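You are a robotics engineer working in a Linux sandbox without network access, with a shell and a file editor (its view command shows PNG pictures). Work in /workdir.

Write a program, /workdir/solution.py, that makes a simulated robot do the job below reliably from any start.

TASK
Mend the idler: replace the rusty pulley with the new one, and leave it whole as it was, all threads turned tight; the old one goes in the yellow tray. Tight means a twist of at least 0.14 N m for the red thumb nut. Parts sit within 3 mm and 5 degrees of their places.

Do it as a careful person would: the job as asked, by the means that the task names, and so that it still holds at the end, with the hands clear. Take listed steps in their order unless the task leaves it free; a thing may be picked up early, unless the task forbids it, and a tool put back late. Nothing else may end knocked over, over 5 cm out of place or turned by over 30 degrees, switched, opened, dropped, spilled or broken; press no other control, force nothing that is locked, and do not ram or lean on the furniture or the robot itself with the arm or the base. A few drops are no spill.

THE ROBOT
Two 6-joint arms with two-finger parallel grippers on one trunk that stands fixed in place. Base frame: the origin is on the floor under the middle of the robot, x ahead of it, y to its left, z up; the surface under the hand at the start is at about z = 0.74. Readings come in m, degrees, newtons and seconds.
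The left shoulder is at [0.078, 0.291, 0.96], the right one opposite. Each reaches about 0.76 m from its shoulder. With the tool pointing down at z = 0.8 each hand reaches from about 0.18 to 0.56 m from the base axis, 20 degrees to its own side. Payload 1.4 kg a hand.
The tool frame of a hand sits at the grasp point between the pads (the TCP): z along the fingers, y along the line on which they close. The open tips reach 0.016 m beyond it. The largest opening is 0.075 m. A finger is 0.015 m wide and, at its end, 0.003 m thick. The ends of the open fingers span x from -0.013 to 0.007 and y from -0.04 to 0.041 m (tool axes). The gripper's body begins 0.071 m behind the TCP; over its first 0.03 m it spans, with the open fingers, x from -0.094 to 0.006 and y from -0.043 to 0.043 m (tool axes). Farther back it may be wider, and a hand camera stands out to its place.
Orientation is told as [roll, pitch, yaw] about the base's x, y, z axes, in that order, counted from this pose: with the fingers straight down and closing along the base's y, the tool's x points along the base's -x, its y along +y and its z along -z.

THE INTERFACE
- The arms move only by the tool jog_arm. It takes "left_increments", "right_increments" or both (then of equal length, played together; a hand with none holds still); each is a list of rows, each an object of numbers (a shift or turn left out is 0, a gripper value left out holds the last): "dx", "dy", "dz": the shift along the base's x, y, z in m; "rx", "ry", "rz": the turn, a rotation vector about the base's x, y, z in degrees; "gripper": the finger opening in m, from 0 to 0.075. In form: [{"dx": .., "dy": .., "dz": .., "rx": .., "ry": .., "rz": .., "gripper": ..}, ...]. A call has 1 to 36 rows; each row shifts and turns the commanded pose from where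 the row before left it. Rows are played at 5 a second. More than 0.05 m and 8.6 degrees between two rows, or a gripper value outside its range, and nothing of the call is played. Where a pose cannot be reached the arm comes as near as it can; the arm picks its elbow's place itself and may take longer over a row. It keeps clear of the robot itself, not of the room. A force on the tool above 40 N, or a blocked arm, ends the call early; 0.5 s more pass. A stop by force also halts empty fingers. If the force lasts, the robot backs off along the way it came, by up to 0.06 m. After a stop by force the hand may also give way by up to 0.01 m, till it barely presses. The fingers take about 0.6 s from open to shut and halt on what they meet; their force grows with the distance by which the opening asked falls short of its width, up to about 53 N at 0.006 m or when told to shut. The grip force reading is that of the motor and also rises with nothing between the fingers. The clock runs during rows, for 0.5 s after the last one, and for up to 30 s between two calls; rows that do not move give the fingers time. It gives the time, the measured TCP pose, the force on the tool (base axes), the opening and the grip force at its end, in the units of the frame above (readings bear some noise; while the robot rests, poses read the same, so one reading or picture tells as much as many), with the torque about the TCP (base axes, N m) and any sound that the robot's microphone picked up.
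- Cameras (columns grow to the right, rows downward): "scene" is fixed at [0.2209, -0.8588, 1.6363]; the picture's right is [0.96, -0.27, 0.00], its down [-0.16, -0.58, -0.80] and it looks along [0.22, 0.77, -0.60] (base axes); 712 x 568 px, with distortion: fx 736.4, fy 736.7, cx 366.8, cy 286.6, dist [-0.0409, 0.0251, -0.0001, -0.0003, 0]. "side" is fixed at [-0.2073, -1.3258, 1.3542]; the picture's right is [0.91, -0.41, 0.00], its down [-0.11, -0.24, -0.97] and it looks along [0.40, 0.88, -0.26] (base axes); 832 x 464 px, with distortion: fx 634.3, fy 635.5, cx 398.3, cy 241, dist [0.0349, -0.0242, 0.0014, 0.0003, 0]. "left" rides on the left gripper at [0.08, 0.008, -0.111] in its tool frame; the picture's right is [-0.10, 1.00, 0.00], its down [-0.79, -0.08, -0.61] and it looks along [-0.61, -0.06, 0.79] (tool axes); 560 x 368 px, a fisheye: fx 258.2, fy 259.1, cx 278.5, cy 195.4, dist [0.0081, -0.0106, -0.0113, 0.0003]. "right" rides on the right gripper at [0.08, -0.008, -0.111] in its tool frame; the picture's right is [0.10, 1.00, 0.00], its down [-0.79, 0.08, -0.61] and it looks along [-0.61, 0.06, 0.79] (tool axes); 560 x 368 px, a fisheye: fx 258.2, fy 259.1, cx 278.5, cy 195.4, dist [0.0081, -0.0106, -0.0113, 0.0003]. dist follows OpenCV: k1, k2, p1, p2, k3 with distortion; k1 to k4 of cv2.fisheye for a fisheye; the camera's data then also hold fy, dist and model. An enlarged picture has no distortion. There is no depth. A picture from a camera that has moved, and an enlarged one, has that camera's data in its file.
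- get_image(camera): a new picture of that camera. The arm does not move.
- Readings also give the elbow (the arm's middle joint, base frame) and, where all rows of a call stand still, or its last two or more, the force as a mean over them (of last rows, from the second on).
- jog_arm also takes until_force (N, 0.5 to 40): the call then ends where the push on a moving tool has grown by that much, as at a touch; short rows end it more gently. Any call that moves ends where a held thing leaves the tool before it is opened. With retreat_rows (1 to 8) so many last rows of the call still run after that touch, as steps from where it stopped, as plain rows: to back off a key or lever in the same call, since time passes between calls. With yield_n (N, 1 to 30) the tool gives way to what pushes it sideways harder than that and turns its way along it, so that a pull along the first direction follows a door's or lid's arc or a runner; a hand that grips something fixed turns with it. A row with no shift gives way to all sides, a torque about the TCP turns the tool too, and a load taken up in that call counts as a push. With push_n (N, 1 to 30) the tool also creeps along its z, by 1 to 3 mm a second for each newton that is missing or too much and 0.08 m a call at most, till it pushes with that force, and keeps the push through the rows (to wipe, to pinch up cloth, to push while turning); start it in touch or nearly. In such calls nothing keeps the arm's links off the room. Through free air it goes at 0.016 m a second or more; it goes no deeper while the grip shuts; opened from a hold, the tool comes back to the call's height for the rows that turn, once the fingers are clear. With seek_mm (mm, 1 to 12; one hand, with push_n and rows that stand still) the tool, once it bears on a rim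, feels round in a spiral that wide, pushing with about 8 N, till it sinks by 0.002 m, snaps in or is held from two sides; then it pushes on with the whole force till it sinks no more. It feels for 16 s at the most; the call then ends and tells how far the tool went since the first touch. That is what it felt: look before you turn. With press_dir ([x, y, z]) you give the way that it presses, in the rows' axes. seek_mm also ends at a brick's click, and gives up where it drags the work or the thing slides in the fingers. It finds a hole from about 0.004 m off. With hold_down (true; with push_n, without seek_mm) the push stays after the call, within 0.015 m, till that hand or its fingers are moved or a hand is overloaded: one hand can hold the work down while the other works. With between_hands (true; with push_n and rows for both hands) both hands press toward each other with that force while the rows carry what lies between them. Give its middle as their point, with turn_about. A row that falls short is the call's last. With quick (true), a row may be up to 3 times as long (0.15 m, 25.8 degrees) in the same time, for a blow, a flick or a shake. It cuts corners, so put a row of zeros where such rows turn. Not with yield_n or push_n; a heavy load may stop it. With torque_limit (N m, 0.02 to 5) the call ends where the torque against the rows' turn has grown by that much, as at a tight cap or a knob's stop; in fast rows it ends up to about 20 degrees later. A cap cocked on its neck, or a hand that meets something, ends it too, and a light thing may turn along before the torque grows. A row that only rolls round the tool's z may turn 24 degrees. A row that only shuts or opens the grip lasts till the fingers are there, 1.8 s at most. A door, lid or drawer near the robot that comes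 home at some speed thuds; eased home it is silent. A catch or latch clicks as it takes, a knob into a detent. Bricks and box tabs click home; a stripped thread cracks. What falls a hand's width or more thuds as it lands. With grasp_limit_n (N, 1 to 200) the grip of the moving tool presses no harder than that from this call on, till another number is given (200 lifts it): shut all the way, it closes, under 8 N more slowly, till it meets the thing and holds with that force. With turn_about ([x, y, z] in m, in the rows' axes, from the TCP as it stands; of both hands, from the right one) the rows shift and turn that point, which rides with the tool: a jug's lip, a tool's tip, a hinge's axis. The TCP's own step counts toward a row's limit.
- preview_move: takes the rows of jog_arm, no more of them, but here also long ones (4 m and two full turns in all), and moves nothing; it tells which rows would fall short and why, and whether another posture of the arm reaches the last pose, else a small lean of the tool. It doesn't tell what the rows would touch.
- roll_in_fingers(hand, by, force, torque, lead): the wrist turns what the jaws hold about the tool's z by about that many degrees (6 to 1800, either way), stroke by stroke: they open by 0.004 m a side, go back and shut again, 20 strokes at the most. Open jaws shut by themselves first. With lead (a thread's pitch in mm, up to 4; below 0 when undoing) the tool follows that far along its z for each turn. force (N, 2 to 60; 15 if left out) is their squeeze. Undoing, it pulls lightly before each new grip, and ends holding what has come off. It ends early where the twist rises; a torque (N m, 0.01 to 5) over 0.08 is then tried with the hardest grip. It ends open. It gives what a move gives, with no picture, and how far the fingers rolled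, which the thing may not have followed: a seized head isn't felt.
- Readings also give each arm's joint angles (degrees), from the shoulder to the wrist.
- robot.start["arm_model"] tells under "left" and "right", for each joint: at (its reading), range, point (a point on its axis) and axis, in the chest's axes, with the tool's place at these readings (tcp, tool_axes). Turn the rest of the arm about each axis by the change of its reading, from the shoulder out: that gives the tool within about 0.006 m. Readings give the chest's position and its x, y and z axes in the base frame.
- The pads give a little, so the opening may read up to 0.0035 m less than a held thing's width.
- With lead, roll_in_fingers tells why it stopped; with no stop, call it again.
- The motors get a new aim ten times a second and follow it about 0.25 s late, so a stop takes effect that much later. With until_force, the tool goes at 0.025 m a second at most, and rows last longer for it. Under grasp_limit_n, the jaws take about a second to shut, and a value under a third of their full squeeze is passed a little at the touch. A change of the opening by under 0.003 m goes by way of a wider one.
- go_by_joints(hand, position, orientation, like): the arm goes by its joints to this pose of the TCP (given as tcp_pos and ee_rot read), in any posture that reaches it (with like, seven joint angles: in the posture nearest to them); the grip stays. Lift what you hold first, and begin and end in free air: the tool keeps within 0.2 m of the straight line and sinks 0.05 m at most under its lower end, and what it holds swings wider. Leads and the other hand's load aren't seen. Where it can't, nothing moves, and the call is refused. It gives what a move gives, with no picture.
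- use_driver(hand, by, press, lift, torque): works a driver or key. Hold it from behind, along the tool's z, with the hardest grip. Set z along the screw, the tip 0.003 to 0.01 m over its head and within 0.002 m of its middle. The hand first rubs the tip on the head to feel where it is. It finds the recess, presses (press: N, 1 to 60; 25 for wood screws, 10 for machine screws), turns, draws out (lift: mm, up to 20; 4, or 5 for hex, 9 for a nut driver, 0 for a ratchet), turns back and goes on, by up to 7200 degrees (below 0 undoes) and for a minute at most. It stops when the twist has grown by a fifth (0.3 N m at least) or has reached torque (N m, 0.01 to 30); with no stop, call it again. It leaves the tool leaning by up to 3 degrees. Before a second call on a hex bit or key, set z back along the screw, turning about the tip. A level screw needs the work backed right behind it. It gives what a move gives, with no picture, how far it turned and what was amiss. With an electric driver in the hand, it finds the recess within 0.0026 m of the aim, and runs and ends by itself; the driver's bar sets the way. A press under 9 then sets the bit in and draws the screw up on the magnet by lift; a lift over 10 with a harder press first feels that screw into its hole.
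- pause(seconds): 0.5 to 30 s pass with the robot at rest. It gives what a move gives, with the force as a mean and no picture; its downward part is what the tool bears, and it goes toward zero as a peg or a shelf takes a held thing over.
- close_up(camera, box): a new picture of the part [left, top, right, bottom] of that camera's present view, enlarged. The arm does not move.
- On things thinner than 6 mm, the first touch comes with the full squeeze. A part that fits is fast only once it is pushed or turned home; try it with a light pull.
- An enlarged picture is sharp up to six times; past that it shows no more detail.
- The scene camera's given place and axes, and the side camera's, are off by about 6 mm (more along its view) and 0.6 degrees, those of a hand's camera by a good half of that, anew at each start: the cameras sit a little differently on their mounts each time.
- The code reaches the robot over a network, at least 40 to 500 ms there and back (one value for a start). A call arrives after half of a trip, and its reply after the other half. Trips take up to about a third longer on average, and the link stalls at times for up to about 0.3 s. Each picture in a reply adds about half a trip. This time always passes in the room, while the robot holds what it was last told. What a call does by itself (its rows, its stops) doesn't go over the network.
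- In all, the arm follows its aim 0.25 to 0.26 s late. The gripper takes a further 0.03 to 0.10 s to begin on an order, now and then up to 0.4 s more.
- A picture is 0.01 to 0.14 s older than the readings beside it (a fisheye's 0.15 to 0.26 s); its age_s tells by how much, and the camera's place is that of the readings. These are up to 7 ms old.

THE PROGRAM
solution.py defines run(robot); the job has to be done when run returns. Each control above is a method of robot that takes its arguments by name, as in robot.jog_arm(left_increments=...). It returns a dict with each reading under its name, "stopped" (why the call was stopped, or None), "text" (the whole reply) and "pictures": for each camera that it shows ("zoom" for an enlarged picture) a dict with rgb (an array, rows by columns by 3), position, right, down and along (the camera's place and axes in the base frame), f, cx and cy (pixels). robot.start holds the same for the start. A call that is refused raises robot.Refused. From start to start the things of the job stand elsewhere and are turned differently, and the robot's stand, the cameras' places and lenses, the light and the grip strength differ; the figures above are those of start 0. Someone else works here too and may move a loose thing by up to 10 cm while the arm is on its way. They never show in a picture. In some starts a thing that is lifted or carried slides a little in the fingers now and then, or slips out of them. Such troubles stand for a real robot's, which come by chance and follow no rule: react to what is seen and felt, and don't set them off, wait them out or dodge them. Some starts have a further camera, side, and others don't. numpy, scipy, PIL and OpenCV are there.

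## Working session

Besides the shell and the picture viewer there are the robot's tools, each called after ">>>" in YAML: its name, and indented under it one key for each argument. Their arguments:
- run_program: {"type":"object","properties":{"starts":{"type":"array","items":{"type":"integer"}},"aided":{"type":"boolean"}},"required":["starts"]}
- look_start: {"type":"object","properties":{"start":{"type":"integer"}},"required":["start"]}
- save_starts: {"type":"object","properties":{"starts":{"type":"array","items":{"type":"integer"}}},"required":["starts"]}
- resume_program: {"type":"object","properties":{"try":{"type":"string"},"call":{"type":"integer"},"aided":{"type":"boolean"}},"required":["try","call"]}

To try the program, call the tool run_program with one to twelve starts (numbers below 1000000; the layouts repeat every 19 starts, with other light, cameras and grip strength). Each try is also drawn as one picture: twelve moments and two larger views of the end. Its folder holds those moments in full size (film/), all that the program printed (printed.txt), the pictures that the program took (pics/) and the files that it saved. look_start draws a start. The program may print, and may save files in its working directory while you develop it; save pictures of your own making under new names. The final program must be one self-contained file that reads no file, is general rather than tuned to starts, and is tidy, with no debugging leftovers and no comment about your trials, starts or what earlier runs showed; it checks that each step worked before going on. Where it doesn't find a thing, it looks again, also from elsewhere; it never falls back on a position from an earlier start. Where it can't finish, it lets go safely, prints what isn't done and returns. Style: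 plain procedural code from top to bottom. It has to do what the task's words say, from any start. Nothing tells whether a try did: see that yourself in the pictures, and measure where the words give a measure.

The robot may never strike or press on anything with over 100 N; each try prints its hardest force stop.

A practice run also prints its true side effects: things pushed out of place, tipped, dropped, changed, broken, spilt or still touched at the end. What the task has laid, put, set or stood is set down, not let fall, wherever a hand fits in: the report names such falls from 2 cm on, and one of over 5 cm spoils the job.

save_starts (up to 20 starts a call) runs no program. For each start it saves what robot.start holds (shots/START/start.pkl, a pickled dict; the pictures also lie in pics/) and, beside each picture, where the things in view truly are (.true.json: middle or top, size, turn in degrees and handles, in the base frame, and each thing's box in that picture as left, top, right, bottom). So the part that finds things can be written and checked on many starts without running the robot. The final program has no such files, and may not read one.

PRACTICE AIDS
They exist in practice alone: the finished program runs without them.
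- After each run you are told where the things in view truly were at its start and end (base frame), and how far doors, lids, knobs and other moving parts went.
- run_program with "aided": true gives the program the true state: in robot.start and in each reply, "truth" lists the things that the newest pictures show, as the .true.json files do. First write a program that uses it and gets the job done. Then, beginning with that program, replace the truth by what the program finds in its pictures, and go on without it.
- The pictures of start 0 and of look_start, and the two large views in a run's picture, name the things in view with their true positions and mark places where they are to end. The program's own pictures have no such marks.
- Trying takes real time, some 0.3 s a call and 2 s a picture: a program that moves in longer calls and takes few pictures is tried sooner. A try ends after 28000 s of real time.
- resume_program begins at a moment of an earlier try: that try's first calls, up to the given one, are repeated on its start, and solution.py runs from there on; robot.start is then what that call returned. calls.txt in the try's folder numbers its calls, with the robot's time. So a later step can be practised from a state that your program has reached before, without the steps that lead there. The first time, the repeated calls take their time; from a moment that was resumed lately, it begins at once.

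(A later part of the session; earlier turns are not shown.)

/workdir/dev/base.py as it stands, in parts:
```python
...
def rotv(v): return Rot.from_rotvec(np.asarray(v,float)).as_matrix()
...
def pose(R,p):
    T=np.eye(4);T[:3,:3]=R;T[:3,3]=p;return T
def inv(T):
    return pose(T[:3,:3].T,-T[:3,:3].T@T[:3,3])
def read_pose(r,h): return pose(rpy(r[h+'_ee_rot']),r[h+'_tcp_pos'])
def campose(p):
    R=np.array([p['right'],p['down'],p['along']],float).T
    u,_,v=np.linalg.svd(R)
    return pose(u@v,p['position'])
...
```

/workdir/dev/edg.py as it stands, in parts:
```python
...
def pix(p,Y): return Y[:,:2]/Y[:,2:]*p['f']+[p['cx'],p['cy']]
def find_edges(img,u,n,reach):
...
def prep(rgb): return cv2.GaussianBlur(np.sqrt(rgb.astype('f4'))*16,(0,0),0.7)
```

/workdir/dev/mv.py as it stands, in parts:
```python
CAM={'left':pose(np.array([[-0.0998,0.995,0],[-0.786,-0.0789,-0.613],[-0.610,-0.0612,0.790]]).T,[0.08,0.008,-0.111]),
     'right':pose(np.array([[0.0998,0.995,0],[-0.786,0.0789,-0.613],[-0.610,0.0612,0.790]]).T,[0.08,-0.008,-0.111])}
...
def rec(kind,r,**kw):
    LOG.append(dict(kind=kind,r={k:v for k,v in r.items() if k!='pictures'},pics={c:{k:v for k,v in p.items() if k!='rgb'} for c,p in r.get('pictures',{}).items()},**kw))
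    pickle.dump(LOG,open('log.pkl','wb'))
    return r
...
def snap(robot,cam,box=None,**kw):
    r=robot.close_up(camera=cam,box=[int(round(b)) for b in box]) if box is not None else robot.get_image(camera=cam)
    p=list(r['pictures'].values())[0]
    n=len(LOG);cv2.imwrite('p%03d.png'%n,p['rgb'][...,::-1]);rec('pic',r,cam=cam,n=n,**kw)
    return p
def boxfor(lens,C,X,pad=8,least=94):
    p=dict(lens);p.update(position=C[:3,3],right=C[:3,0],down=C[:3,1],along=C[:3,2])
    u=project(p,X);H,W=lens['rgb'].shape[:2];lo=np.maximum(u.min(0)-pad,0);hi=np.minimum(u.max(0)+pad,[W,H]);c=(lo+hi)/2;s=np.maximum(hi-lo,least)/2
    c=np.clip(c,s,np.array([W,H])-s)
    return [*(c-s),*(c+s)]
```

View /workdir/m1.png

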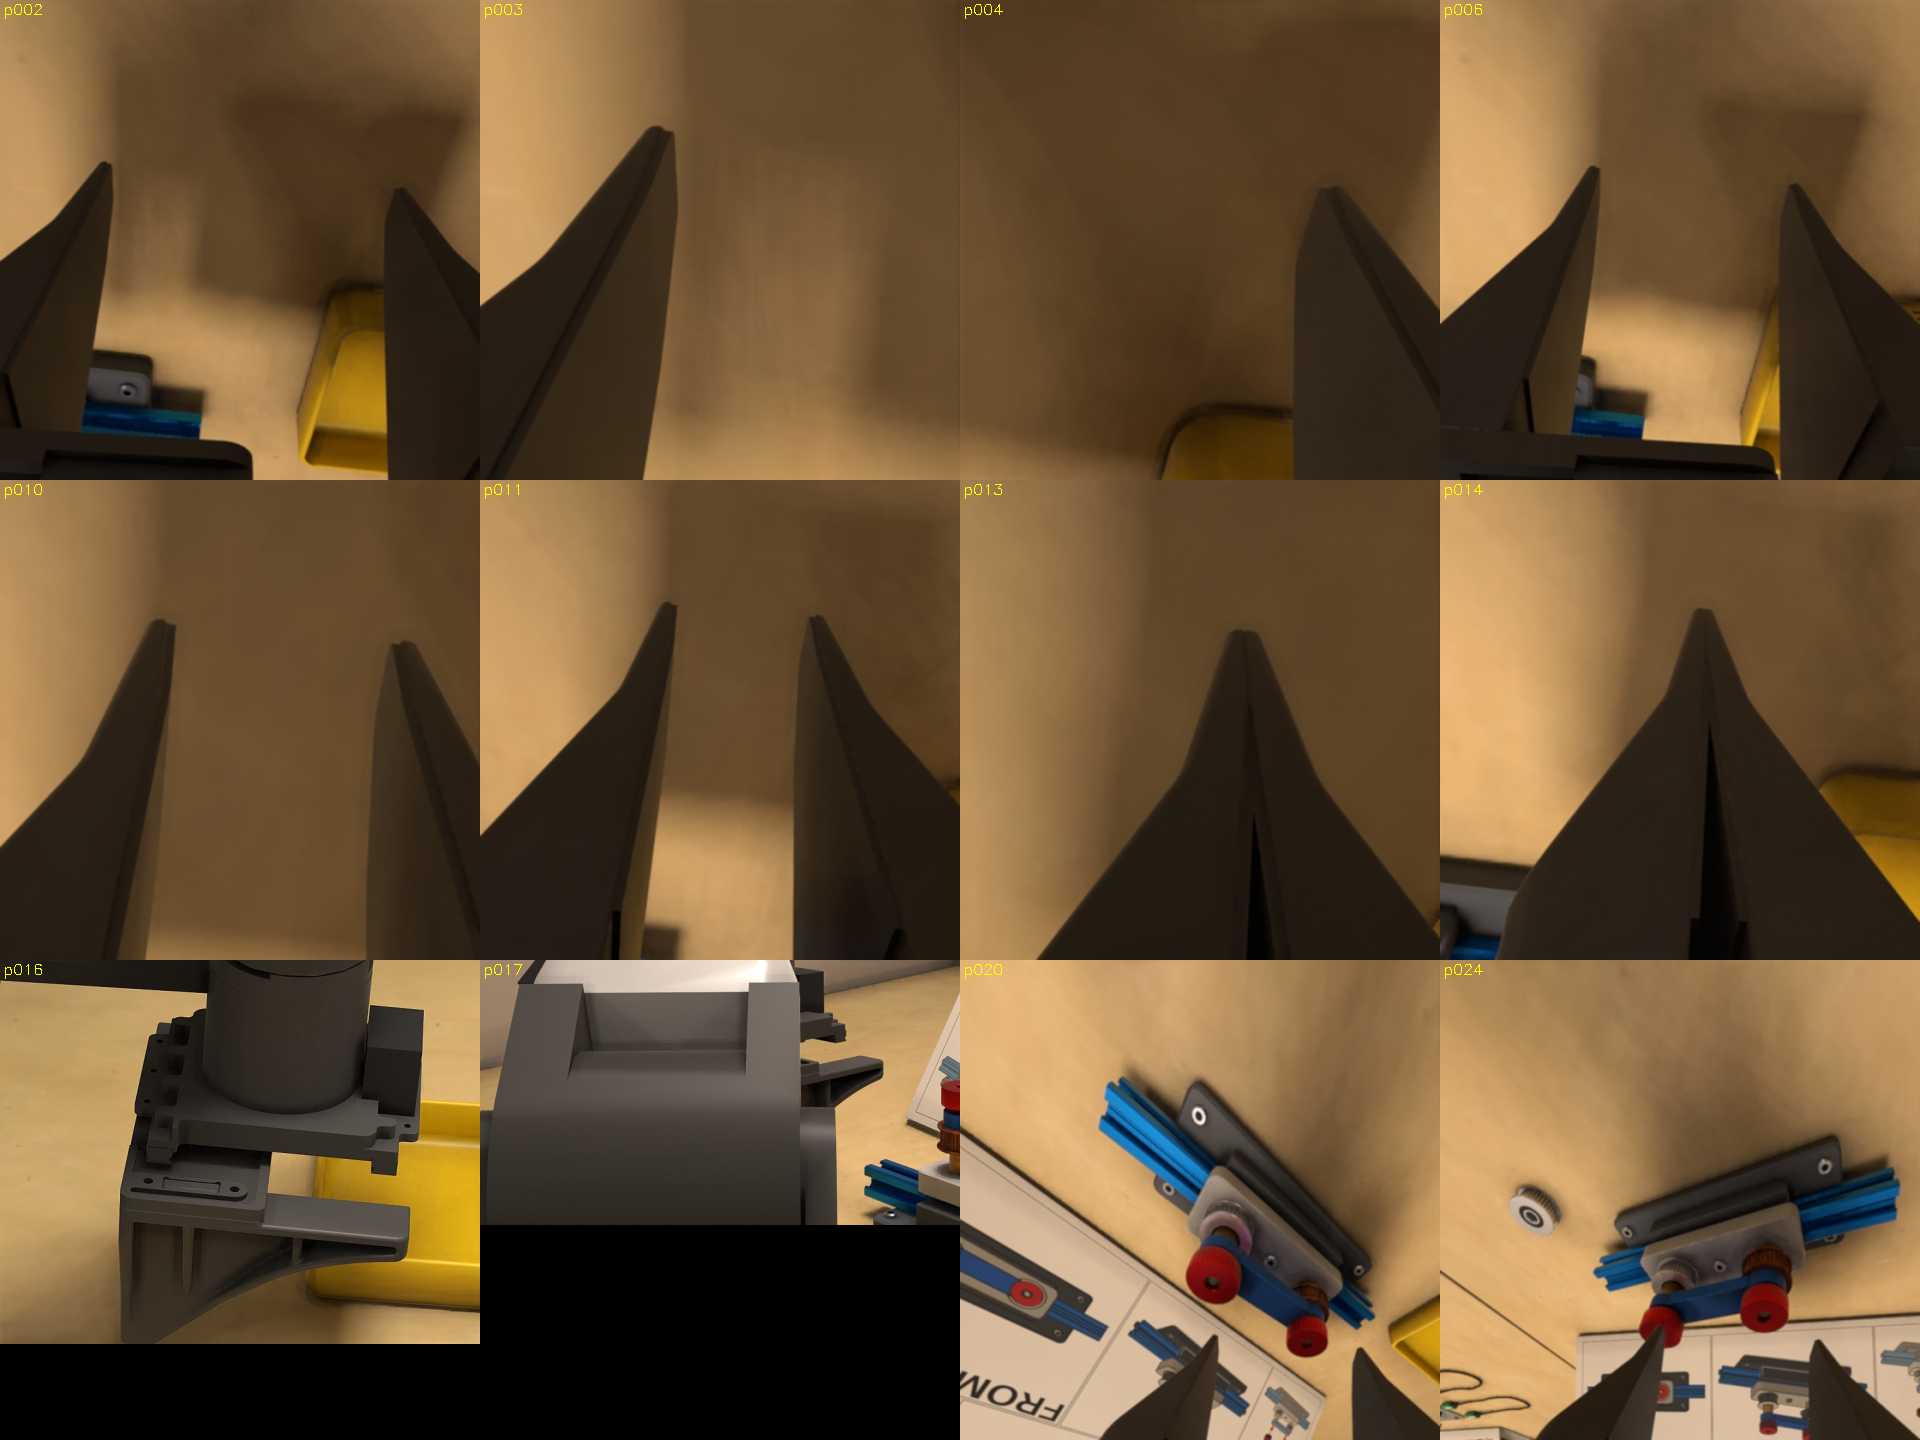

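```bash
cd /workdir/dev && cat > fing.py <<'E'
exec(open('base.py').read());exec(open('mv.py').read())
ims=[]
for run,h in (('004_start5','right'),('004_start3','left')):
    L=pickle.load(open(f'../runs/{run}/log.pkl','rb'))
    p=L[2]['pics']['zoom'];print((inv(read_pose(L[1]['r'],h))@campose(p)).round(4))
    for n,s in ((3,-1),(4,1)):
        p=L[n]['pics']['zoom'];im=cv2.imread(f'../runs/{run}/p%03d.png'%n);C=CAM[h];sc=8
        x,z=np.meshgrid(np.arange(20,-40,-1/sc),np.arange(-40,30,1/sc))
        X=np.dstack([x,np.full_like(x,s*37.5),z])/1000;y=(X-C[:3,3])@C[:3,:3]
        o=cv2.remap(im,(y[...,0]/y[...,2]*p['f']+p['cx']-.5).astype('f4'),(y[...,1]/y[...,2]*p['f']+p['cy']-.5).astype('f4'),cv2.INTER_CUBIC)
        o=(255*(o/255.)**0.5).astype('u1')
        for a in range(20,-40,-10):
            for b in range(-40,30,10): cv2.drawMarker(o,((20-a)*sc,(b+40)*sc),(0,255,0) if (a,b)!=(0,0) else (0,0,255),0,7,1)
        ims.append(o)
cv2.imwrite('../m1.png',np.hstack(ims))
E
python3 fing.py
```

```text
[[ 9.880e-02 -7.894e-01 -6.059e-01  8.110e-02]
 [ 9.951e-01  7.800e-02  6.070e-02 -7.800e-03]
 [-7.000e-04 -6.090e-01  7.932e-01 -1.114e-01]
 [ 0.000e+00  0.000e+00  0.000e+00  1.000e+00]]
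[[-0.097  -0.7877 -0.6084  0.08  ]
 [ 0.9953 -0.0775 -0.0583  0.007 ]
 [-0.0013 -0.6112  0.7915 -0.1112]
 [ 0.      0.      0.      1.    ]]
```

View /workdir/m1.png

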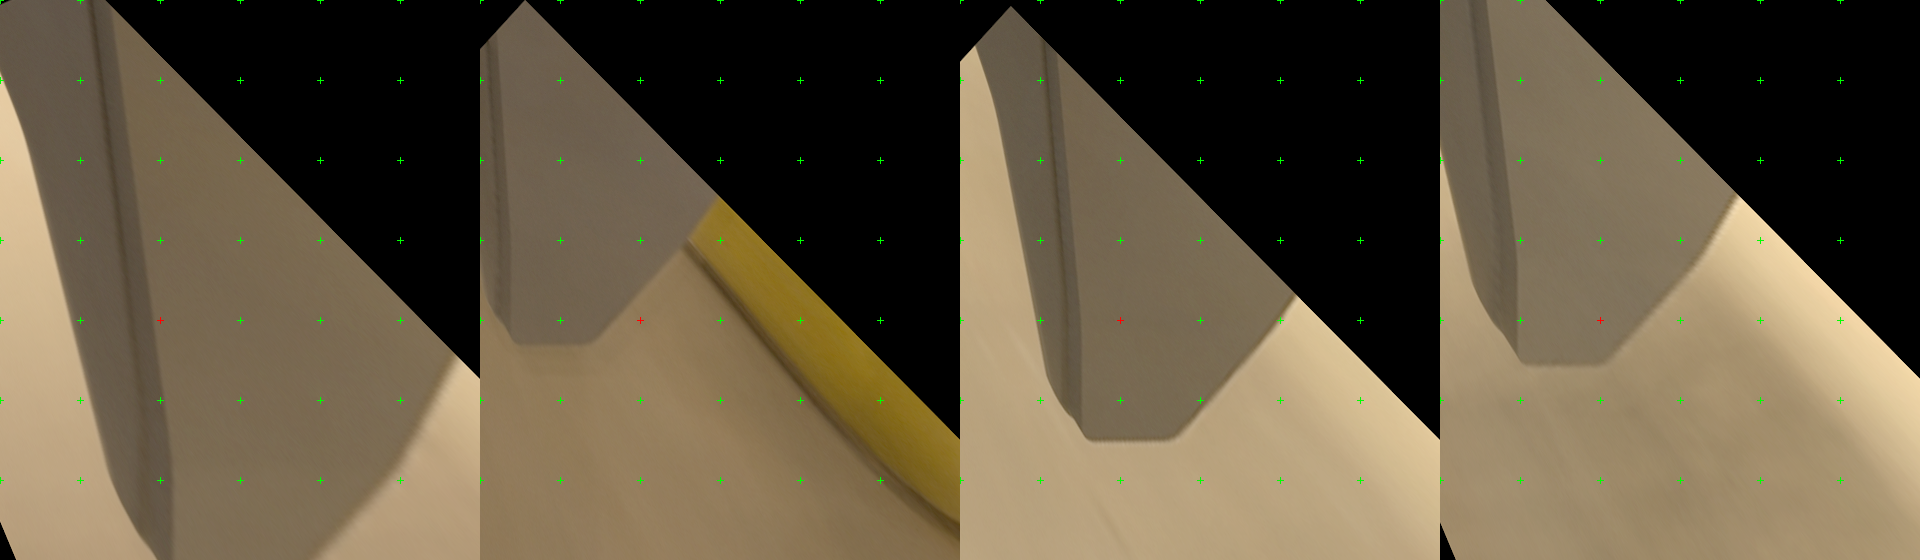

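```bash
cd /workdir/dev && cat > e3.py <<'E'
def run(robot):
    r=robot.start;rec('start',r)
    for w in (0.075,0.04,0.02):
        r=rec('move',robot.jog_arm(left_increments=[{'gripper':w}]*5,right_increments=[{'gripper':w}]*5))
        for h in ('left','right'):
            C=inv(read_pose(robot.start,h))@campose(robot.start['pictures'][h])
            X=np.array([[0.005,s*(w/2+0.012),z] for s in (-1,1) for z in (0.02,-0.03)])
            snap(robot,h,boxfor(robot.start['pictures'][h],C,X,pad=10),tag='finger',w=r[h+'_grip_width'],C=C)
E
cat base.py mv.py e3.py > ../solution.py
cat > tri.py <<'E'
exec(open('base.py').read());exec(open('mv.py').read())
from scipy.optimize import least_squares
L=pickle.load(open('../runs/004_start5/log.pkl','rb'))
O={'apex':[(2,-1,105,162),(2,1,401,188),(6,-1,154,167),(6,1,354,185),(11,-1,189,123),(11,1,337,136)],
'knee':[(2,-1,55,220),(2,1,453,250),(6,-1,113,226),(6,1,402,248),(11,-1,141,208),(11,1,392,228),(14,-1,226,217),(14,1,310,222)]}
C=inv(read_pose(L[1]['r'],'right'))@campose(L[2]['pics']['zoom'])
def res(x):
    o=[]
    for i,k in enumerate(O):
        for n,s,u,v in O[k]:
            p=L[n]['pics']['zoom'];w=[l for l in L[:n] if l['kind']=='move'][-1]['r']['right_grip_width']
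            X=x[1+3*i:4+3*i]*[1,s,1]+[0,s*w/2-x[0],0];y=(X-C[:3,3])@C[:3,:3]
            o+=list(y[:2]/y[2]*p['f']+[p['cx'],p['cy']]-np.array([u,v])*560/480)
    return o
s=least_squares(res,np.zeros(7));print(s.x*1000,np.abs(s.fun).max())
E
python3 tri.py
```

```text
[ -4.18236872  12.26106894   1.34703684  12.36675207  12.54347326
   6.76619243 -15.30624029] 3.8976169346109657
```

>>> run_program:
  starts: [0,1,2,3,4,5,6,7,8,9,10,11]

```text
start 0: the program ran to its end; ended at 6 s after 9 calls; force stops 0; side effects: none; picture: runs/005_start0/film.png
truly, at the start (base frame, m): pulley middle [0.339, 0.078, 0.747], turned 32.0 degrees; pulley middle [0.478, 0.02, 0.793], turned -90.0 degrees; brass spacer middle [0.478, 0.02, 0.807], turned -90.0 degrees; idler bridge middle [0.478, 0.05, 0.819], turned -90.0 degrees; red thumb nut middle [0.478, 0.08, 0.83], turned -90.0 degrees; red thumb nut middle [0.478, 0.02, 0.83], turned -90.0 degrees; rusty pulley middle [0.478, 0.08, 0.807], turned -90.0 degrees; yellow tray top [0.438, 0.25, 0.744], turned -90.0 degrees; yellow tray middle [0.438, 0.25, 0.752], turned -90.0 degrees
truly, at the end (base frame, m): pulley middle [0.339, 0.078, 0.747], turned 32.0 degrees; pulley middle [0.478, 0.02, 0.793], turned -90.0 degrees; brass spacer middle [0.478, 0.02, 0.807], turned -90.0 degrees; idler bridge middle [0.478, 0.05, 0.819], turned -90.0 degrees; red thumb nut middle [0.478, 0.08, 0.83], turned -90.0 degrees; red thumb nut middle [0.478, 0.02, 0.83], turned -90.0 degrees; rusty pulley middle [0.478, 0.08, 0.807], turned -90.0 degrees; yellow tray top [0.438, 0.25, 0.744], turned -90.0 degrees; yellow tray middle [0.438, 0.25, 0.752], turned -90.0 degrees

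start 1: the program ran to its end; ended at 6 s after 9 calls; force stops 0; side effects: none; picture: runs/005_start1/film.png
truly, at the start (base frame, m): pulley middle [0.556, 0.123, 0.747], turned -91.0 degrees; pulley middle [0.478, 0.02, 0.793], turned -90.0 degrees; brass spacer middle [0.478, 0.02, 0.807], turned -90.0 degrees; idler bridge middle [0.478, 0.05, 0.819], turned -90.0 degrees; red thumb nut middle [0.478, 0.08, 0.83], turned -90.0 degrees; red thumb nut middle [0.478, 0.02, 0.83], turned -90.0 degrees; rusty pulley middle [0.478, 0.08, 0.807], turned -90.0 degrees; yellow tray top [0.438, 0.25, 0.744], turned -90.0 degrees; yellow tray middle [0.438, 0.25, 0.752], turned -90.0 degrees
truly, at the end (base frame, m): pulley middle [0.556, 0.123, 0.747], turned -91.0 degrees; pulley middle [0.478, 0.02, 0.793], turned -90.0 degrees; brass spacer middle [0.478, 0.02, 0.807], turned -90.0 degrees; idler bridge middle [0.478, 0.05, 0.819], turned -90.0 degrees; red thumb nut middle [0.478, 0.08, 0.83], turned -90.0 degrees; red thumb nut middle [0.478, 0.02, 0.83], turned -90.0 degrees; rusty pulley middle [0.478, 0.08, 0.807], turned -90.0 degrees; yellow tray top [0.438, 0.25, 0.744], turned -90.0 degrees; yellow tray middle [0.438, 0.25, 0.752], turned -90.0 degrees

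start 2: the program ran to its end; ended at 6 s after 9 calls; force stops 0; side effects: none; picture: runs/005_start2/film.png
truly, at the start (base frame, m): pulley middle [0.388, -0.131, 0.747], turned -104.0 degrees; brass spacer middle [0.478, -0.02, 0.793], turned -90.0 degrees; pulley middle [0.478, -0.08, 0.793], turned -90.0 degrees; brass spacer middle [0.478, -0.08, 0.807], turned -90.0 degrees; idler bridge middle [0.478, -0.05, 0.819], turned -90.0 degrees; red thumb nut middle [0.478, -0.02, 0.83], turned -90.0 degrees; red thumb nut middle [0.478, -0.08, 0.83], turned -90.0 degrees; rusty pulley middle [0.478, -0.02, 0.807], turned -90.0 degrees; yellow tray top [0.438, 0.15, 0.744], turned -90.0 degrees; yellow tray middle [0.438, 0.15, 0.752], turned -90.0 degrees; leaflet middle [0.68, 0.011, 0.873], turned -79.0 degrees
truly, at the end (base frame, m): pulley middle [0.388, -0.131, 0.747], turned -104.0 degrees; brass spacer middle [0.478, -0.02, 0.793], turned -90.0 degrees; pulley middle [0.478, -0.08, 0.793], turned -90.0 degrees; brass spacer middle [0.478, -0.08, 0.807], turned -90.0 degrees; idler bridge middle [0.478, -0.05, 0.819], turned -90.0 degrees; red thumb nut middle [0.478, -0.02, 0.83], turned -90.0 degrees; red thumb nut middle [0.478, -0.08, 0.83], turned -90.0 degrees; rusty pulley middle [0.478, -0.02, 0.807], turned -90.0 degrees; yellow tray top [0.438, 0.15, 0.744], turned -90.0 degrees; yellow tray middle [0.438, 0.15, 0.752], turned -90.0 degrees; leaflet middle [0.68, 0.011, 0.873], turned -79.0 degrees

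start 3: the program ran to its end; ended at 7 s after 9 calls; force stops 0; side effects: none; picture: runs/005_start3/film.png
truly, at the start (base frame, m): pulley middle [0.362, -0.103, 0.747], turned -129.0 degrees; brass spacer middle [0.478, 0.08, 0.793], turned -90.0 degrees; pulley middle [0.478, 0.02, 0.793], turned -90.0 degrees; brass spacer middle [0.478, 0.02, 0.807], turned -90.0 degrees; idler bridge middle [0.478, 0.05, 0.819], turned -90.0 degrees; red thumb nut middle [0.478, 0.08, 0.83], turned -90.0 degrees; red thumb nut middle [0.478, 0.02, 0.83], turned -90.0 degrees; rusty pulley middle [0.478, 0.08, 0.807], turned -90.0 degrees; yellow tray top [0.438, 0.25, 0.744], turned -90.0 degrees; yellow tray middle [0.438, 0.25, 0.752], turned -90.0 degrees
truly, at the end (base frame, m): pulley middle [0.362, -0.103, 0.747], turned -129.0 degrees; brass spacer middle [0.478, 0.08, 0.793], turned -90.0 degrees; pulley middle [0.478, 0.02, 0.793], turned -90.0 degrees; brass spacer middle [0.478, 0.02, 0.807], turned -90.0 degrees; idler bridge middle [0.478, 0.05, 0.819], turned -90.0 degrees; red thumb nut middle [0.478, 0.08, 0.83], turned -90.0 degrees; red thumb nut middle [0.478, 0.02, 0.83], turned -90.0 degrees; rusty pulley middle [0.478, 0.08, 0.807], turned -90.0 degrees; yellow tray top [0.438, 0.25, 0.744], turned -90.0 degrees; yellow tray middle [0.438, 0.25, 0.752], turned -90.0 degrees

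start 4: the program ran to its end; ended at 6 s after 9 calls; force stops 0; side effects: none; picture: runs/005_start4/film.png
truly, at the start (base frame, m): pulley middle [0.388, -0.273, 0.747], turned 52.0 degrees; brass spacer middle [0.478, -0.07, 0.793], turned -90.0 degrees; pulley middle [0.478, -0.13, 0.793], turned -90.0 degrees; brass spacer middle [0.478, -0.13, 0.807], turned -90.0 degrees; idler bridge middle [0.478, -0.1, 0.819], turned -90.0 degrees; red thumb nut middle [0.478, -0.07, 0.83], turned -90.0 degrees; red thumb nut middle [0.478, -0.13, 0.83], turned -90.0 degrees; rusty pulley middle [0.478, -0.07, 0.807], turned -90.0 degrees; yellow tray top [0.438, 0.1, 0.744], turned -90.0 degrees; yellow tray middle [0.438, 0.1, 0.752], turned -90.0 degrees
truly, at the end (base frame, m): pulley middle [0.388, -0.273, 0.747], turned 52.0 degrees; brass spacer middle [0.478, -0.07, 0.793], turned -90.0 degrees; pulley middle [0.478, -0.13, 0.793], turned -90.0 degrees; brass spacer middle [0.478, -0.13, 0.807], turned -90.0 degrees; idler bridge middle [0.478, -0.1, 0.819], turned -90.0 degrees; red thumb nut middle [0.478, -0.07, 0.83], turned -90.0 degrees; red thumb nut middle [0.478, -0.13, 0.83], turned -90.0 degrees; rusty pulley middle [0.478, -0.07, 0.807], turned -90.0 degrees; yellow tray top [0.438, 0.1, 0.744], turned -90.0 degrees; yellow tray middle [0.438, 0.1, 0.752], turned -90.0 degrees

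start 5: the program ran to its end; ended at 8 s after 9 calls; force stops 0; side effects: none; picture: runs/005_start5/film.png
truly, at the start (base frame, m): pulley middle [0.428, -0.176, 0.747], turned -45.0 degrees; brass spacer middle [0.478, -0.02, 0.793], turned -90.0 degrees; pulley middle [0.478, -0.08, 0.793], turned -90.0 degrees; brass spacer middle [0.478, -0.08, 0.807], turned -90.0 degrees; idler bridge middle [0.478, -0.05, 0.819], turned -90.0 degrees; red thumb nut middle [0.478, -0.02, 0.83], turned -90.0 degrees; red thumb nut middle [0.478, -0.08, 0.83], turned -90.0 degrees; rusty pulley middle [0.478, -0.02, 0.807], turned -90.0 degrees; yellow tray top [0.438, 0.15, 0.744], turned -90.0 degrees; yellow tray middle [0.438, 0.15, 0.752], turned -90.0 degrees; leaflet middle [0.676, -0.068, 0.873], turned -99.0 degrees
truly, at the end (base frame, m): pulley middle [0.428, -0.176, 0.747], turned -45.0 degrees; brass spacer middle [0.478, -0.02, 0.793], turned -90.0 degrees; pulley middle [0.478, -0.08, 0.793], turned -90.0 degrees; brass spacer middle [0.478, -0.08, 0.807], turned -90.0 degrees; idler bridge middle [0.478, -0.05, 0.819], turned -90.0 degrees; red thumb nut middle [0.478, -0.02, 0.83], turned -90.0 degrees; red thumb nut middle [0.478, -0.08, 0.83], turned -90.0 degrees; rusty pulley middle [0.478, -0.02, 0.807], turned -90.0 degrees; yellow tray top [0.438, 0.15, 0.744], turned -90.0 degrees; yellow tray middle [0.438, 0.15, 0.752], turned -90.0 degrees; leaflet middle [0.676, -0.068, 0.873], turned -99.0 degrees

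start 6: the program ran to its end; ended at 7 s after 9 calls; force stops 0; side effects: none; picture: runs/005_start6/film.png
truly, at the start (base frame, m): pulley middle [0.368, 0.113, 0.747], turned 29.0 degrees; brass spacer middle [0.478, 0.08, 0.793], turned -90.0 degrees; pulley middle [0.478, 0.02, 0.793], turned -90.0 degrees; brass spacer middle [0.478, 0.02, 0.807], turned -90.0 degrees; idler bridge middle [0.478, 0.05, 0.819], turned -90.0 degrees; red thumb nut middle [0.478, 0.08, 0.83], turned -90.0 degrees; red thumb nut middle [0.478, 0.02, 0.83], turned -90.0 degrees; rusty pulley middle [0.478, 0.08, 0.807], turned -90.0 degrees; yellow tray top [0.438, 0.25, 0.744], turned -90.0 degrees; yellow tray middle [0.438, 0.25, 0.752], turned -90.0 degrees
truly, at the end (base frame, m): pulley middle [0.368, 0.113, 0.747], turned 29.0 degrees; brass spacer middle [0.478, 0.08, 0.793], turned -90.0 degrees; pulley middle [0.478, 0.02, 0.793], turned -90.0 degrees; brass spacer middle [0.478, 0.02, 0.807], turned -90.0 degrees; idler bridge middle [0.478, 0.05, 0.819], turned -90.0 degrees; red thumb nut middle [0.478, 0.08, 0.83], turned -90.0 degrees; red thumb nut middle [0.478, 0.02, 0.83], turned -90.0 degrees; rusty pulley middle [0.478, 0.08, 0.807], turned -90.0 degrees; yellow tray top [0.438, 0.25, 0.744], turned -90.0 degrees; yellow tray middle [0.438, 0.25, 0.752], turned -90.0 degrees

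start 7: the program ran to its end; ended at 7 s after 9 calls; force stops 0; side effects: none; picture: runs/005_start7/film.png
truly, at the start (base frame, m): pulley middle [0.429, -0.044, 0.747], turned -153.0 degrees; brass spacer middle [0.478, 0.13, 0.793], turned -90.0 degrees; pulley middle [0.478, 0.07, 0.793], turned -90.0 degrees; brass spacer middle [0.478, 0.07, 0.807], turned -90.0 degrees; idler bridge middle [0.478, 0.1, 0.819], turned -90.0 degrees; red thumb nut middle [0.478, 0.13, 0.83], turned -90.0 degrees; red thumb nut middle [0.478, 0.07, 0.83], turned -90.0 degrees; rusty pulley middle [0.478, 0.13, 0.807], turned -90.0 degrees; yellow tray top [0.438, 0.3, 0.744], turned -90.0 degrees; yellow tray middle [0.438, 0.3, 0.752], turned -90.0 degrees
truly, at the end (base frame, m): pulley middle [0.429, -0.044, 0.747], turned -153.0 degrees; brass spacer middle [0.478, 0.13, 0.793], turned -90.0 degrees; pulley middle [0.478, 0.07, 0.793], turned -90.0 degrees; brass spacer middle [0.478, 0.07, 0.807], turned -90.0 degrees; idler bridge middle [0.478, 0.1, 0.819], turned -90.0 degrees; red thumb nut middle [0.478, 0.13, 0.83], turned -90.0 degrees; red thumb nut middle [0.478, 0.07, 0.83], turned -90.0 degrees; rusty pulley middle [0.478, 0.13, 0.807], turned -90.0 degrees; yellow tray top [0.438, 0.3, 0.744], turned -90.0 degrees; yellow tray middle [0.438, 0.3, 0.752], turned -90.0 degrees

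start 8: the program ran to its end; ended at 10 s after 9 calls; force stops 0; side effects: none; picture: runs/005_start8/film.png
truly, at the start (base frame, m): pulley middle [0.346, 0.126, 0.747], turned 155.0 degrees; brass spacer middle [0.528, 0.13, 0.793], turned -90.0 degrees; pulley middle [0.528, 0.07, 0.793], turned -90.0 degrees; brass spacer middle [0.528, 0.07, 0.807], turned -90.0 degrees; idler bridge middle [0.528, 0.1, 0.819], turned -90.0 degrees; red thumb nut middle [0.528, 0.13, 0.83], turned -90.0 degrees; red thumb nut middle [0.528, 0.07, 0.83], turned -90.0 degrees; rusty pulley middle [0.528, 0.13, 0.807], turned -90.0 degrees; yellow tray top [0.488, 0.3, 0.744], turned -90.0 degrees; yellow tray middle [0.488, 0.3, 0.752], turned -90.0 degrees
truly, at the end (base frame, m): pulley middle [0.346, 0.126, 0.747], turned 155.0 degrees; brass spacer middle [0.528, 0.13, 0.793], turned -90.0 degrees; pulley middle [0.528, 0.07, 0.793], turned -90.0 degrees; brass spacer middle [0.528, 0.07, 0.807], turned -90.0 degrees; idler bridge middle [0.528, 0.1, 0.819], turned -90.0 degrees; red thumb nut middle [0.528, 0.13, 0.83], turned -90.0 degrees; red thumb nut middle [0.528, 0.07, 0.83], turned -90.0 degrees; rusty pulley middle [0.528, 0.13, 0.807], turned -90.0 degrees; yellow tray top [0.488, 0.3, 0.744], turned -90.0 degrees; yellow tray middle [0.488, 0.3, 0.752], turned -90.0 degrees

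start 9: the program ran to its end; ended at 7 s after 9 calls; force stops 0; side effects: none; picture: runs/005_start9/film.png
truly, at the start (base frame, m): pulley middle [0.607, 0.07, 0.747], turned -104.0 degrees; brass spacer middle [0.478, 0.08, 0.793], turned -90.0 degrees; pulley middle [0.478, 0.02, 0.793], turned -90.0 degrees; brass spacer middle [0.478, 0.02, 0.807], turned -90.0 degrees; idler bridge middle [0.478, 0.05, 0.819], turned -90.0 degrees; red thumb nut middle [0.478, 0.08, 0.83], turned -90.0 degrees; red thumb nut middle [0.478, 0.02, 0.83], turned -90.0 degrees; rusty pulley middle [0.478, 0.08, 0.807], turned -90.0 degrees; yellow tray top [0.438, 0.25, 0.744], turned -90.0 degrees; yellow tray middle [0.438, 0.25, 0.752], turned -90.0 degrees
truly, at the end (base frame, m): pulley middle [0.607, 0.07, 0.747], turned -104.0 degrees; brass spacer middle [0.478, 0.08, 0.793], turned -90.0 degrees; pulley middle [0.478, 0.02, 0.793], turned -90.0 degrees; brass spacer middle [0.478, 0.02, 0.807], turned -90.0 degrees; idler bridge middle [0.478, 0.05, 0.819], turned -90.0 degrees; red thumb nut middle [0.478, 0.08, 0.83], turned -90.0 degrees; red thumb nut middle [0.478, 0.02, 0.83], turned -90.0 degrees; rusty pulley middle [0.478, 0.08, 0.807], turned -90.0 degrees; yellow tray top [0.438, 0.25, 0.744], turned -90.0 degrees; yellow tray middle [0.438, 0.25, 0.752], turned -90.0 degrees

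start 10: the program ran to its end; ended at 6 s after 9 calls; force stops 0; side effects: none; picture: runs/005_start10/film.png
truly, at the start (base frame, m): pulley middle [0.336, -0.003, 0.747], turned -154.0 degrees; brass spacer middle [0.478, 0.03, 0.793], turned -90.0 degrees; pulley middle [0.478, -0.03, 0.793], turned -90.0 degrees; brass spacer middle [0.478, -0.03, 0.807], turned -90.0 degrees; idler bridge middle [0.478, 0.0, 0.819], turned -90.0 degrees; red thumb nut middle [0.478, 0.03, 0.83], turned -90.0 degrees; red thumb nut middle [0.478, -0.03, 0.83], turned -90.0 degrees; rusty pulley middle [0.478, 0.03, 0.807], turned -90.0 degrees; yellow tray top [0.438, 0.2, 0.744], turned -90.0 degrees; yellow tray middle [0.438, 0.2, 0.752], turned -90.0 degrees; leaflet middle [0.716, 0.033, 0.873], turned -101.0 degrees
truly, at the end (base frame, m): pulley middle [0.336, -0.003, 0.747], turned -154.0 degrees; brass spacer middle [0.478, 0.03, 0.793], turned -90.0 degrees; pulley middle [0.478, -0.03, 0.793], turned -90.0 degrees; brass spacer middle [0.478, -0.03, 0.807], turned -90.0 degrees; idler bridge middle [0.478, 0.0, 0.819], turned -90.0 degrees; red thumb nut middle [0.478, 0.03, 0.83], turned -90.0 degrees; red thumb nut middle [0.478, -0.03, 0.83], turned -90.0 degrees; rusty pulley middle [0.478, 0.03, 0.807], turned -90.0 degrees; yellow tray top [0.438, 0.2, 0.744], turned -90.0 degrees; yellow tray middle [0.438, 0.2, 0.752], turned -90.0 degrees; leaflet middle [0.716, 0.033, 0.873], turned -101.0 degrees

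start 11: the program ran to its end; ended at 10 s after 9 calls; force stops 0; side effects: none; picture: runs/005_start11/film.png
truly, at the start (base frame, m): pulley middle [0.509, -0.203, 0.747], turned 2.0 degrees; brass spacer middle [0.478, -0.02, 0.793], turned -90.0 degrees; pulley middle [0.478, -0.08, 0.793], turned -90.0 degrees; brass spacer middle [0.478, -0.08, 0.807], turned -90.0 degrees; idler bridge middle [0.478, -0.05, 0.819], turned -90.0 degrees; red thumb nut middle [0.478, -0.02, 0.83], turned -90.0 degrees; red thumb nut middle [0.478, -0.08, 0.83], turned -90.0 degrees; rusty pulley middle [0.478, -0.02, 0.807], turned -90.0 degrees; yellow tray top [0.359, -0.059, 0.744], turned 93.0 degrees; yellow tray middle [0.359, -0.059, 0.752], turned 93.0 degrees
truly, at the end (base frame, m): pulley middle [0.509, -0.203, 0.747], turned 2.0 degrees; brass spacer middle [0.478, -0.02, 0.793], turned -90.0 degrees; pulley middle [0.478, -0.08, 0.793], turned -90.0 degrees; brass spacer middle [0.478, -0.08, 0.807], turned -90.0 degrees; idler bridge middle [0.478, -0.05, 0.819], turned -90.0 degrees; red thumb nut middle [0.478, -0.02, 0.83], turned -90.0 degrees; red thumb nut middle [0.478, -0.08, 0.83], turned -90.0 degrees; rusty pulley middle [0.478, -0.02, 0.807], turned -90.0 degrees; yellow tray top [0.359, -0.059, 0.744], turned 93.0 degrees; yellow tray middle [0.359, -0.059, 0.752], turned 93.0 degrees
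```

```bash
cd /workdir/dev && cat > fba.py <<'E'
exec(open('base.py').read());exec(open('mv.py').read());exec(open('edg.py').read())
import glob
D={}
for run in sorted(glob.glob('../runs/005_start*')):
    L=pickle.load(open(run+'/log.pkl','rb'))
    for l in L:
        if l['kind']=='pic':
            im=cv2.imread(run+'/p%03d.png'%l['n']);D.setdefault((run,l['cam']),[]).append((l['pics']['zoom'],im,l['w'],l['C']))
# params mm: apex, knee, far, tip front x, tip z, tip back x, back1(x,z), back2 (x,z), dy
g0=np.array([7,1.6,8, 7.5,6.8,-15, 7,20,-40, 5,12,-6,-18,-1,-28,-17, 0,0.3,0.6],float)
def model(g,w):
    g=g/1000;E=[];nm=[]
    def sg(a,b,n,name,t0=.1,t1=.9):
        a,b=np.array(a),np.array(b);t=np.linspace(t0,t1,n)[:,None];e=np.hstack([a+t*(b-a),np.tile((b-a)/np.linalg.norm(b-a),(n,1))])
        for s in (1,-1):
            E.append((e+[0,w/2,0,0,0,0])*[1,s,1,1,s,1]);nm.extend([name]*n)
    sg(g[0:3],g[3:6],12,'o1');sg(g[3:6],g[6:9],8,'o2',.15,.6)
    sg([g[9],g[16],g[10]],[g[11],g[16],g[10]],6,'tip',.15,.8)
    sg([g[11],g[16],g[10]],[g[12],g[17],g[13]],8,'b1');sg([g[12],g[17],g[13]],[g[14],g[18],g[15]],8,'b2',.2,.9)
    ap=np.array([[g[9]+.0005,g[16]+.0008,g[10]-.0005,0,1,0]])
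    return np.vstack(E),np.array(nm)
def tips(p,im):
    gray=im.astype(float).sum(2);m=(cv2.GaussianBlur(gray,(0,0),1)<0.42*np.percentile(gray,80)).astype('u1');m=cv2.morphologyEx(m,cv2.MORPH_OPEN,np.ones((5,5)))
    return m
keys=list(D);X={k:np.zeros(6) for k in keys};g=g0.copy()
def camT(k,x):
    C=D[k][0][3];return pose(C[:3,:3]@rotv(x[3:]/1000),C[:3,3]+x[:3]/1000)
def proj(k,x,p,E):
    C=camT(k,x);Y=(E[:,:3]-C[:3,3])@C[:3,:3];u=pix(p,Y);d=pix(p,Y+1e-4*E[:,3:]@C[:3,:3])-u
    n=np.stack([d[:,1],-d[:,0]],1);return u-0.5,n/np.linalg.norm(n,axis=1)[:,None]
IM={k:[prep(v[1]) for v in D[k]] for k in keys}
for k in keys:
    best=[]
    G=[]
    for im in IM[k]:
        gr=im.sum(2);G.append((cv2.GaussianBlur(cv2.Sobel(gr,5,1,0),(0,0),3),cv2.GaussianBlur(cv2.Sobel(gr,5,0,1),(0,0),3)))
    for a in np.arange(-8,8.1,1):
        for b in np.arange(-8,8.1,1):
          for c in (-4,0,4):
            x=np.r_[D[k][0][3][:3,:3]@[a,b,c],0,0,0];sc=0
            for (p,im,w,C),(gx,gy) in list(zip(D[k],G))[:2]:
                E,nm=model(g,w) if (a,b,c)==(-8,-8,-4) or True else None
                u,n=proj(k,x,p,E);i=np.clip(u.round().astype(int),0,559)
                sc+=np.minimum(np.abs(gx[i[:,1],i[:,0]]*n[:,0]+gy[i[:,1],i[:,0]]*n[:,1]),100).sum()
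            best.append((sc,tuple(x)))
    X[k]=np.array(max(best)[1])
for it,reach in enumerate([14,10,8,6,5,4,3,3,3,3]):
    M=[]
    for k in keys:
        for (p,im,w,C),img in zip(D[k],IM[k]):
            E,nm=model(g,w);u,n=proj(k,X[k],p,E);off,st=find_edges(img,u,n,reach)
            ok=(st>8)&(u.min(1)>12)&(u.max(1)<548)&((w>0.03)|np.isin(nm,['o1','o2']))
            M.append((k,p,w,ok,u+off[:,None]*n,n,nm))
    def res(g,X,only=None):
        return [((proj(k,X[k],p,model(g,w)[0])[0]-u)*n).sum(1)[ok] for k,p,w,ok,u,n,nm in M]
    r=np.concatenate(res(g,X));own=np.concatenate([[keys.index(m[0])]*m[3].sum() for m in M])
    Jg=np.stack([(np.concatenate(res(g+1e-3*e,X))-r)/1e-3 for e in np.eye(len(g))],1)
    Jx=np.stack([(np.concatenate(res(g,{k:X[k]+1e-3*e for k in keys}))-r)/1e-3 for e in np.eye(6)],1)
    Jm=np.hstack([Jg]+[Jx*(own==i)[:,None] for i in range(len(keys))])
    x=np.r_[g-g0,np.concatenate([X[k] for k in keys])];pw=np.r_[np.full(len(g),1/6.**2),np.tile([1/9.]*3+[1/25.]*3,len(keys))]
    pw[[2,8,15,9]]=100
    d=np.zeros(len(x));sc=max(0.4,reach/5)
    for _ in range(8):
        w=1/(1+((r+Jm@d)/sc)**2)/sc**2*.3
        d=-np.linalg.solve(Jm.T@(w[:,None]*Jm)+np.diag(pw),Jm.T@(w*r)+pw*x)
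    g=g+d[:len(g)]
    for i,k in enumerate(keys): X[k]=X[k]+d[len(g)+6*i:len(g)+6*i+6]
    rr=np.abs(r+Jm@d);nm=np.concatenate([m[6][m[3]] for m in M])
print(g.round(2),{n:round(float(np.median(rr[nm==n])),2) for n in set(nm)})
for i,k in enumerate(keys): print(k[0][-7:],k[1],X[k].round(1),np.median(rr[own==i]).round(2),(rr[own==i]<1).mean().round(2))
A=np.array([X[k] for k in keys]);print(A.std(0))
ims=[]
for k in keys[:4]:
  for p,im,w,C in D[k][:2]:
    im=im.copy()
    for a in proj(k,X[k],p,model(g,w)[0])[0]: cv2.circle(im,tuple((a*16).astype(int)),20,(0,255,0),-1,cv2.LINE_AA,4)
    ims.append(im[100:460])
cv2.imwrite('../m1.png',np.vstack([np.hstack(ims[i:i+3]) for i in (0,3)]))
E
time python3 fba.py
```

```text
[ 6.600e+00  3.940e+00  8.000e+00  6.610e+00  7.740e+00 -1.348e+01
  6.910e+00  1.861e+01 -4.000e+01  5.000e+00  1.344e+01 -4.130e+00
 -1.661e+01 -2.800e-01 -3.167e+01 -1.700e+01 -1.000e-02  2.000e-02
  1.020e+00] {np.str_('b1'): 0.16, np.str_('b2'): 0.16, np.str_('o2'): 0.19, np.str_('tip'): 0.16, np.str_('o1'): 0.22}
_start0 left [-2.6 -1.3 -3.4  0.  -0.3 -3.4] 0.26 0.94
_start0 right [-2.3 -1.6  4.2  7.6 -1.8 -1. ] 0.2 0.98
_start1 left [ 3.3  1.3 -3.2 -0.1  3.2  1.4] 0.24 0.94
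_start1 right [ 0.5 -1.4 -0.9  1.6  2.6  4.4] 0.1 0.98
start10 left [-1.6  4.6  2.2  0.5  2.8  3.6] 0.26 0.94
start10 right [  1.7   5.5  -1.1  -6.7  -0.6 -11.6] 0.09 0.99
start11 left [ 1.  -1.1  0.9  1.9 -0.4 -2.9] 0.11 1.0
start11 right [ 2.7 -2.4 -1.8  1.   1.3  3.7] 0.14 0.96
_start2 left [-2.7  1.6  3.3 -1.8  0.8  1. ] 0.2 0.97
_start2 right [ 0.7 -0.3  2.1  0.1  4.5 -0.9] 0.22 0.96
_start3 left [-0.5 -0.3  2.8  1.2 -3.8 -1. ] 0.22 0.97
_start3 right [-2.8  0.   7.7  1.6 -0.3  2.5] 0.3 0.95
_start4 left [ 6.  -0.1 -4.2 -2.6  3.3  9.4] 0.27 0.92
_start4 right [-5.3  5.1 -0.3  1.6  0.8  5. ] 0.18 0.94
_start5 left [-0.7 -1.3 -2.5 -1.9  2.2  0.4] 0.14 0.98
_start5 right [-4.  -4.4  0.4 -1.9 -1.6  0.8] 0.2 0.98
_start6 left [ 1.9  0.4 -5.3 -1.  -3.   0.5] 0.16 0.97
_start6 right [ 1.7 -2.  -4.1 -1.3  1.7 -1.6] 0.36 0.98
_start7 left [ 2.8 -2.8 -1.  -1.5 -4.   0.5] 0.2 0.94
_start7 right [-2.8 -3.1  3.4 -0.  -5.8 -0.7] 0.07 0.96
_start8 left [-0.2  1.4  1.3  0.1 -1.3  0. ] 0.21 0.98
_start8 right [ 3.9  0.2 -5.   5.7 -1.5  5.5] 0.25 0.97
_start9 left [-2.  -1.6  2.3 -1.3  0.6 -2.4] 0.14 0.93
_start9 right [ 1.8  1.5  0.5 -3.3  1.9 -2.7] 0.15 0.99
[2.71752292 2.44403247 3.20744396 2.76957535 2.52068463 3.92020656]
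real	0m13.541s
user	0m14.544s
sys	0m0.407s
```

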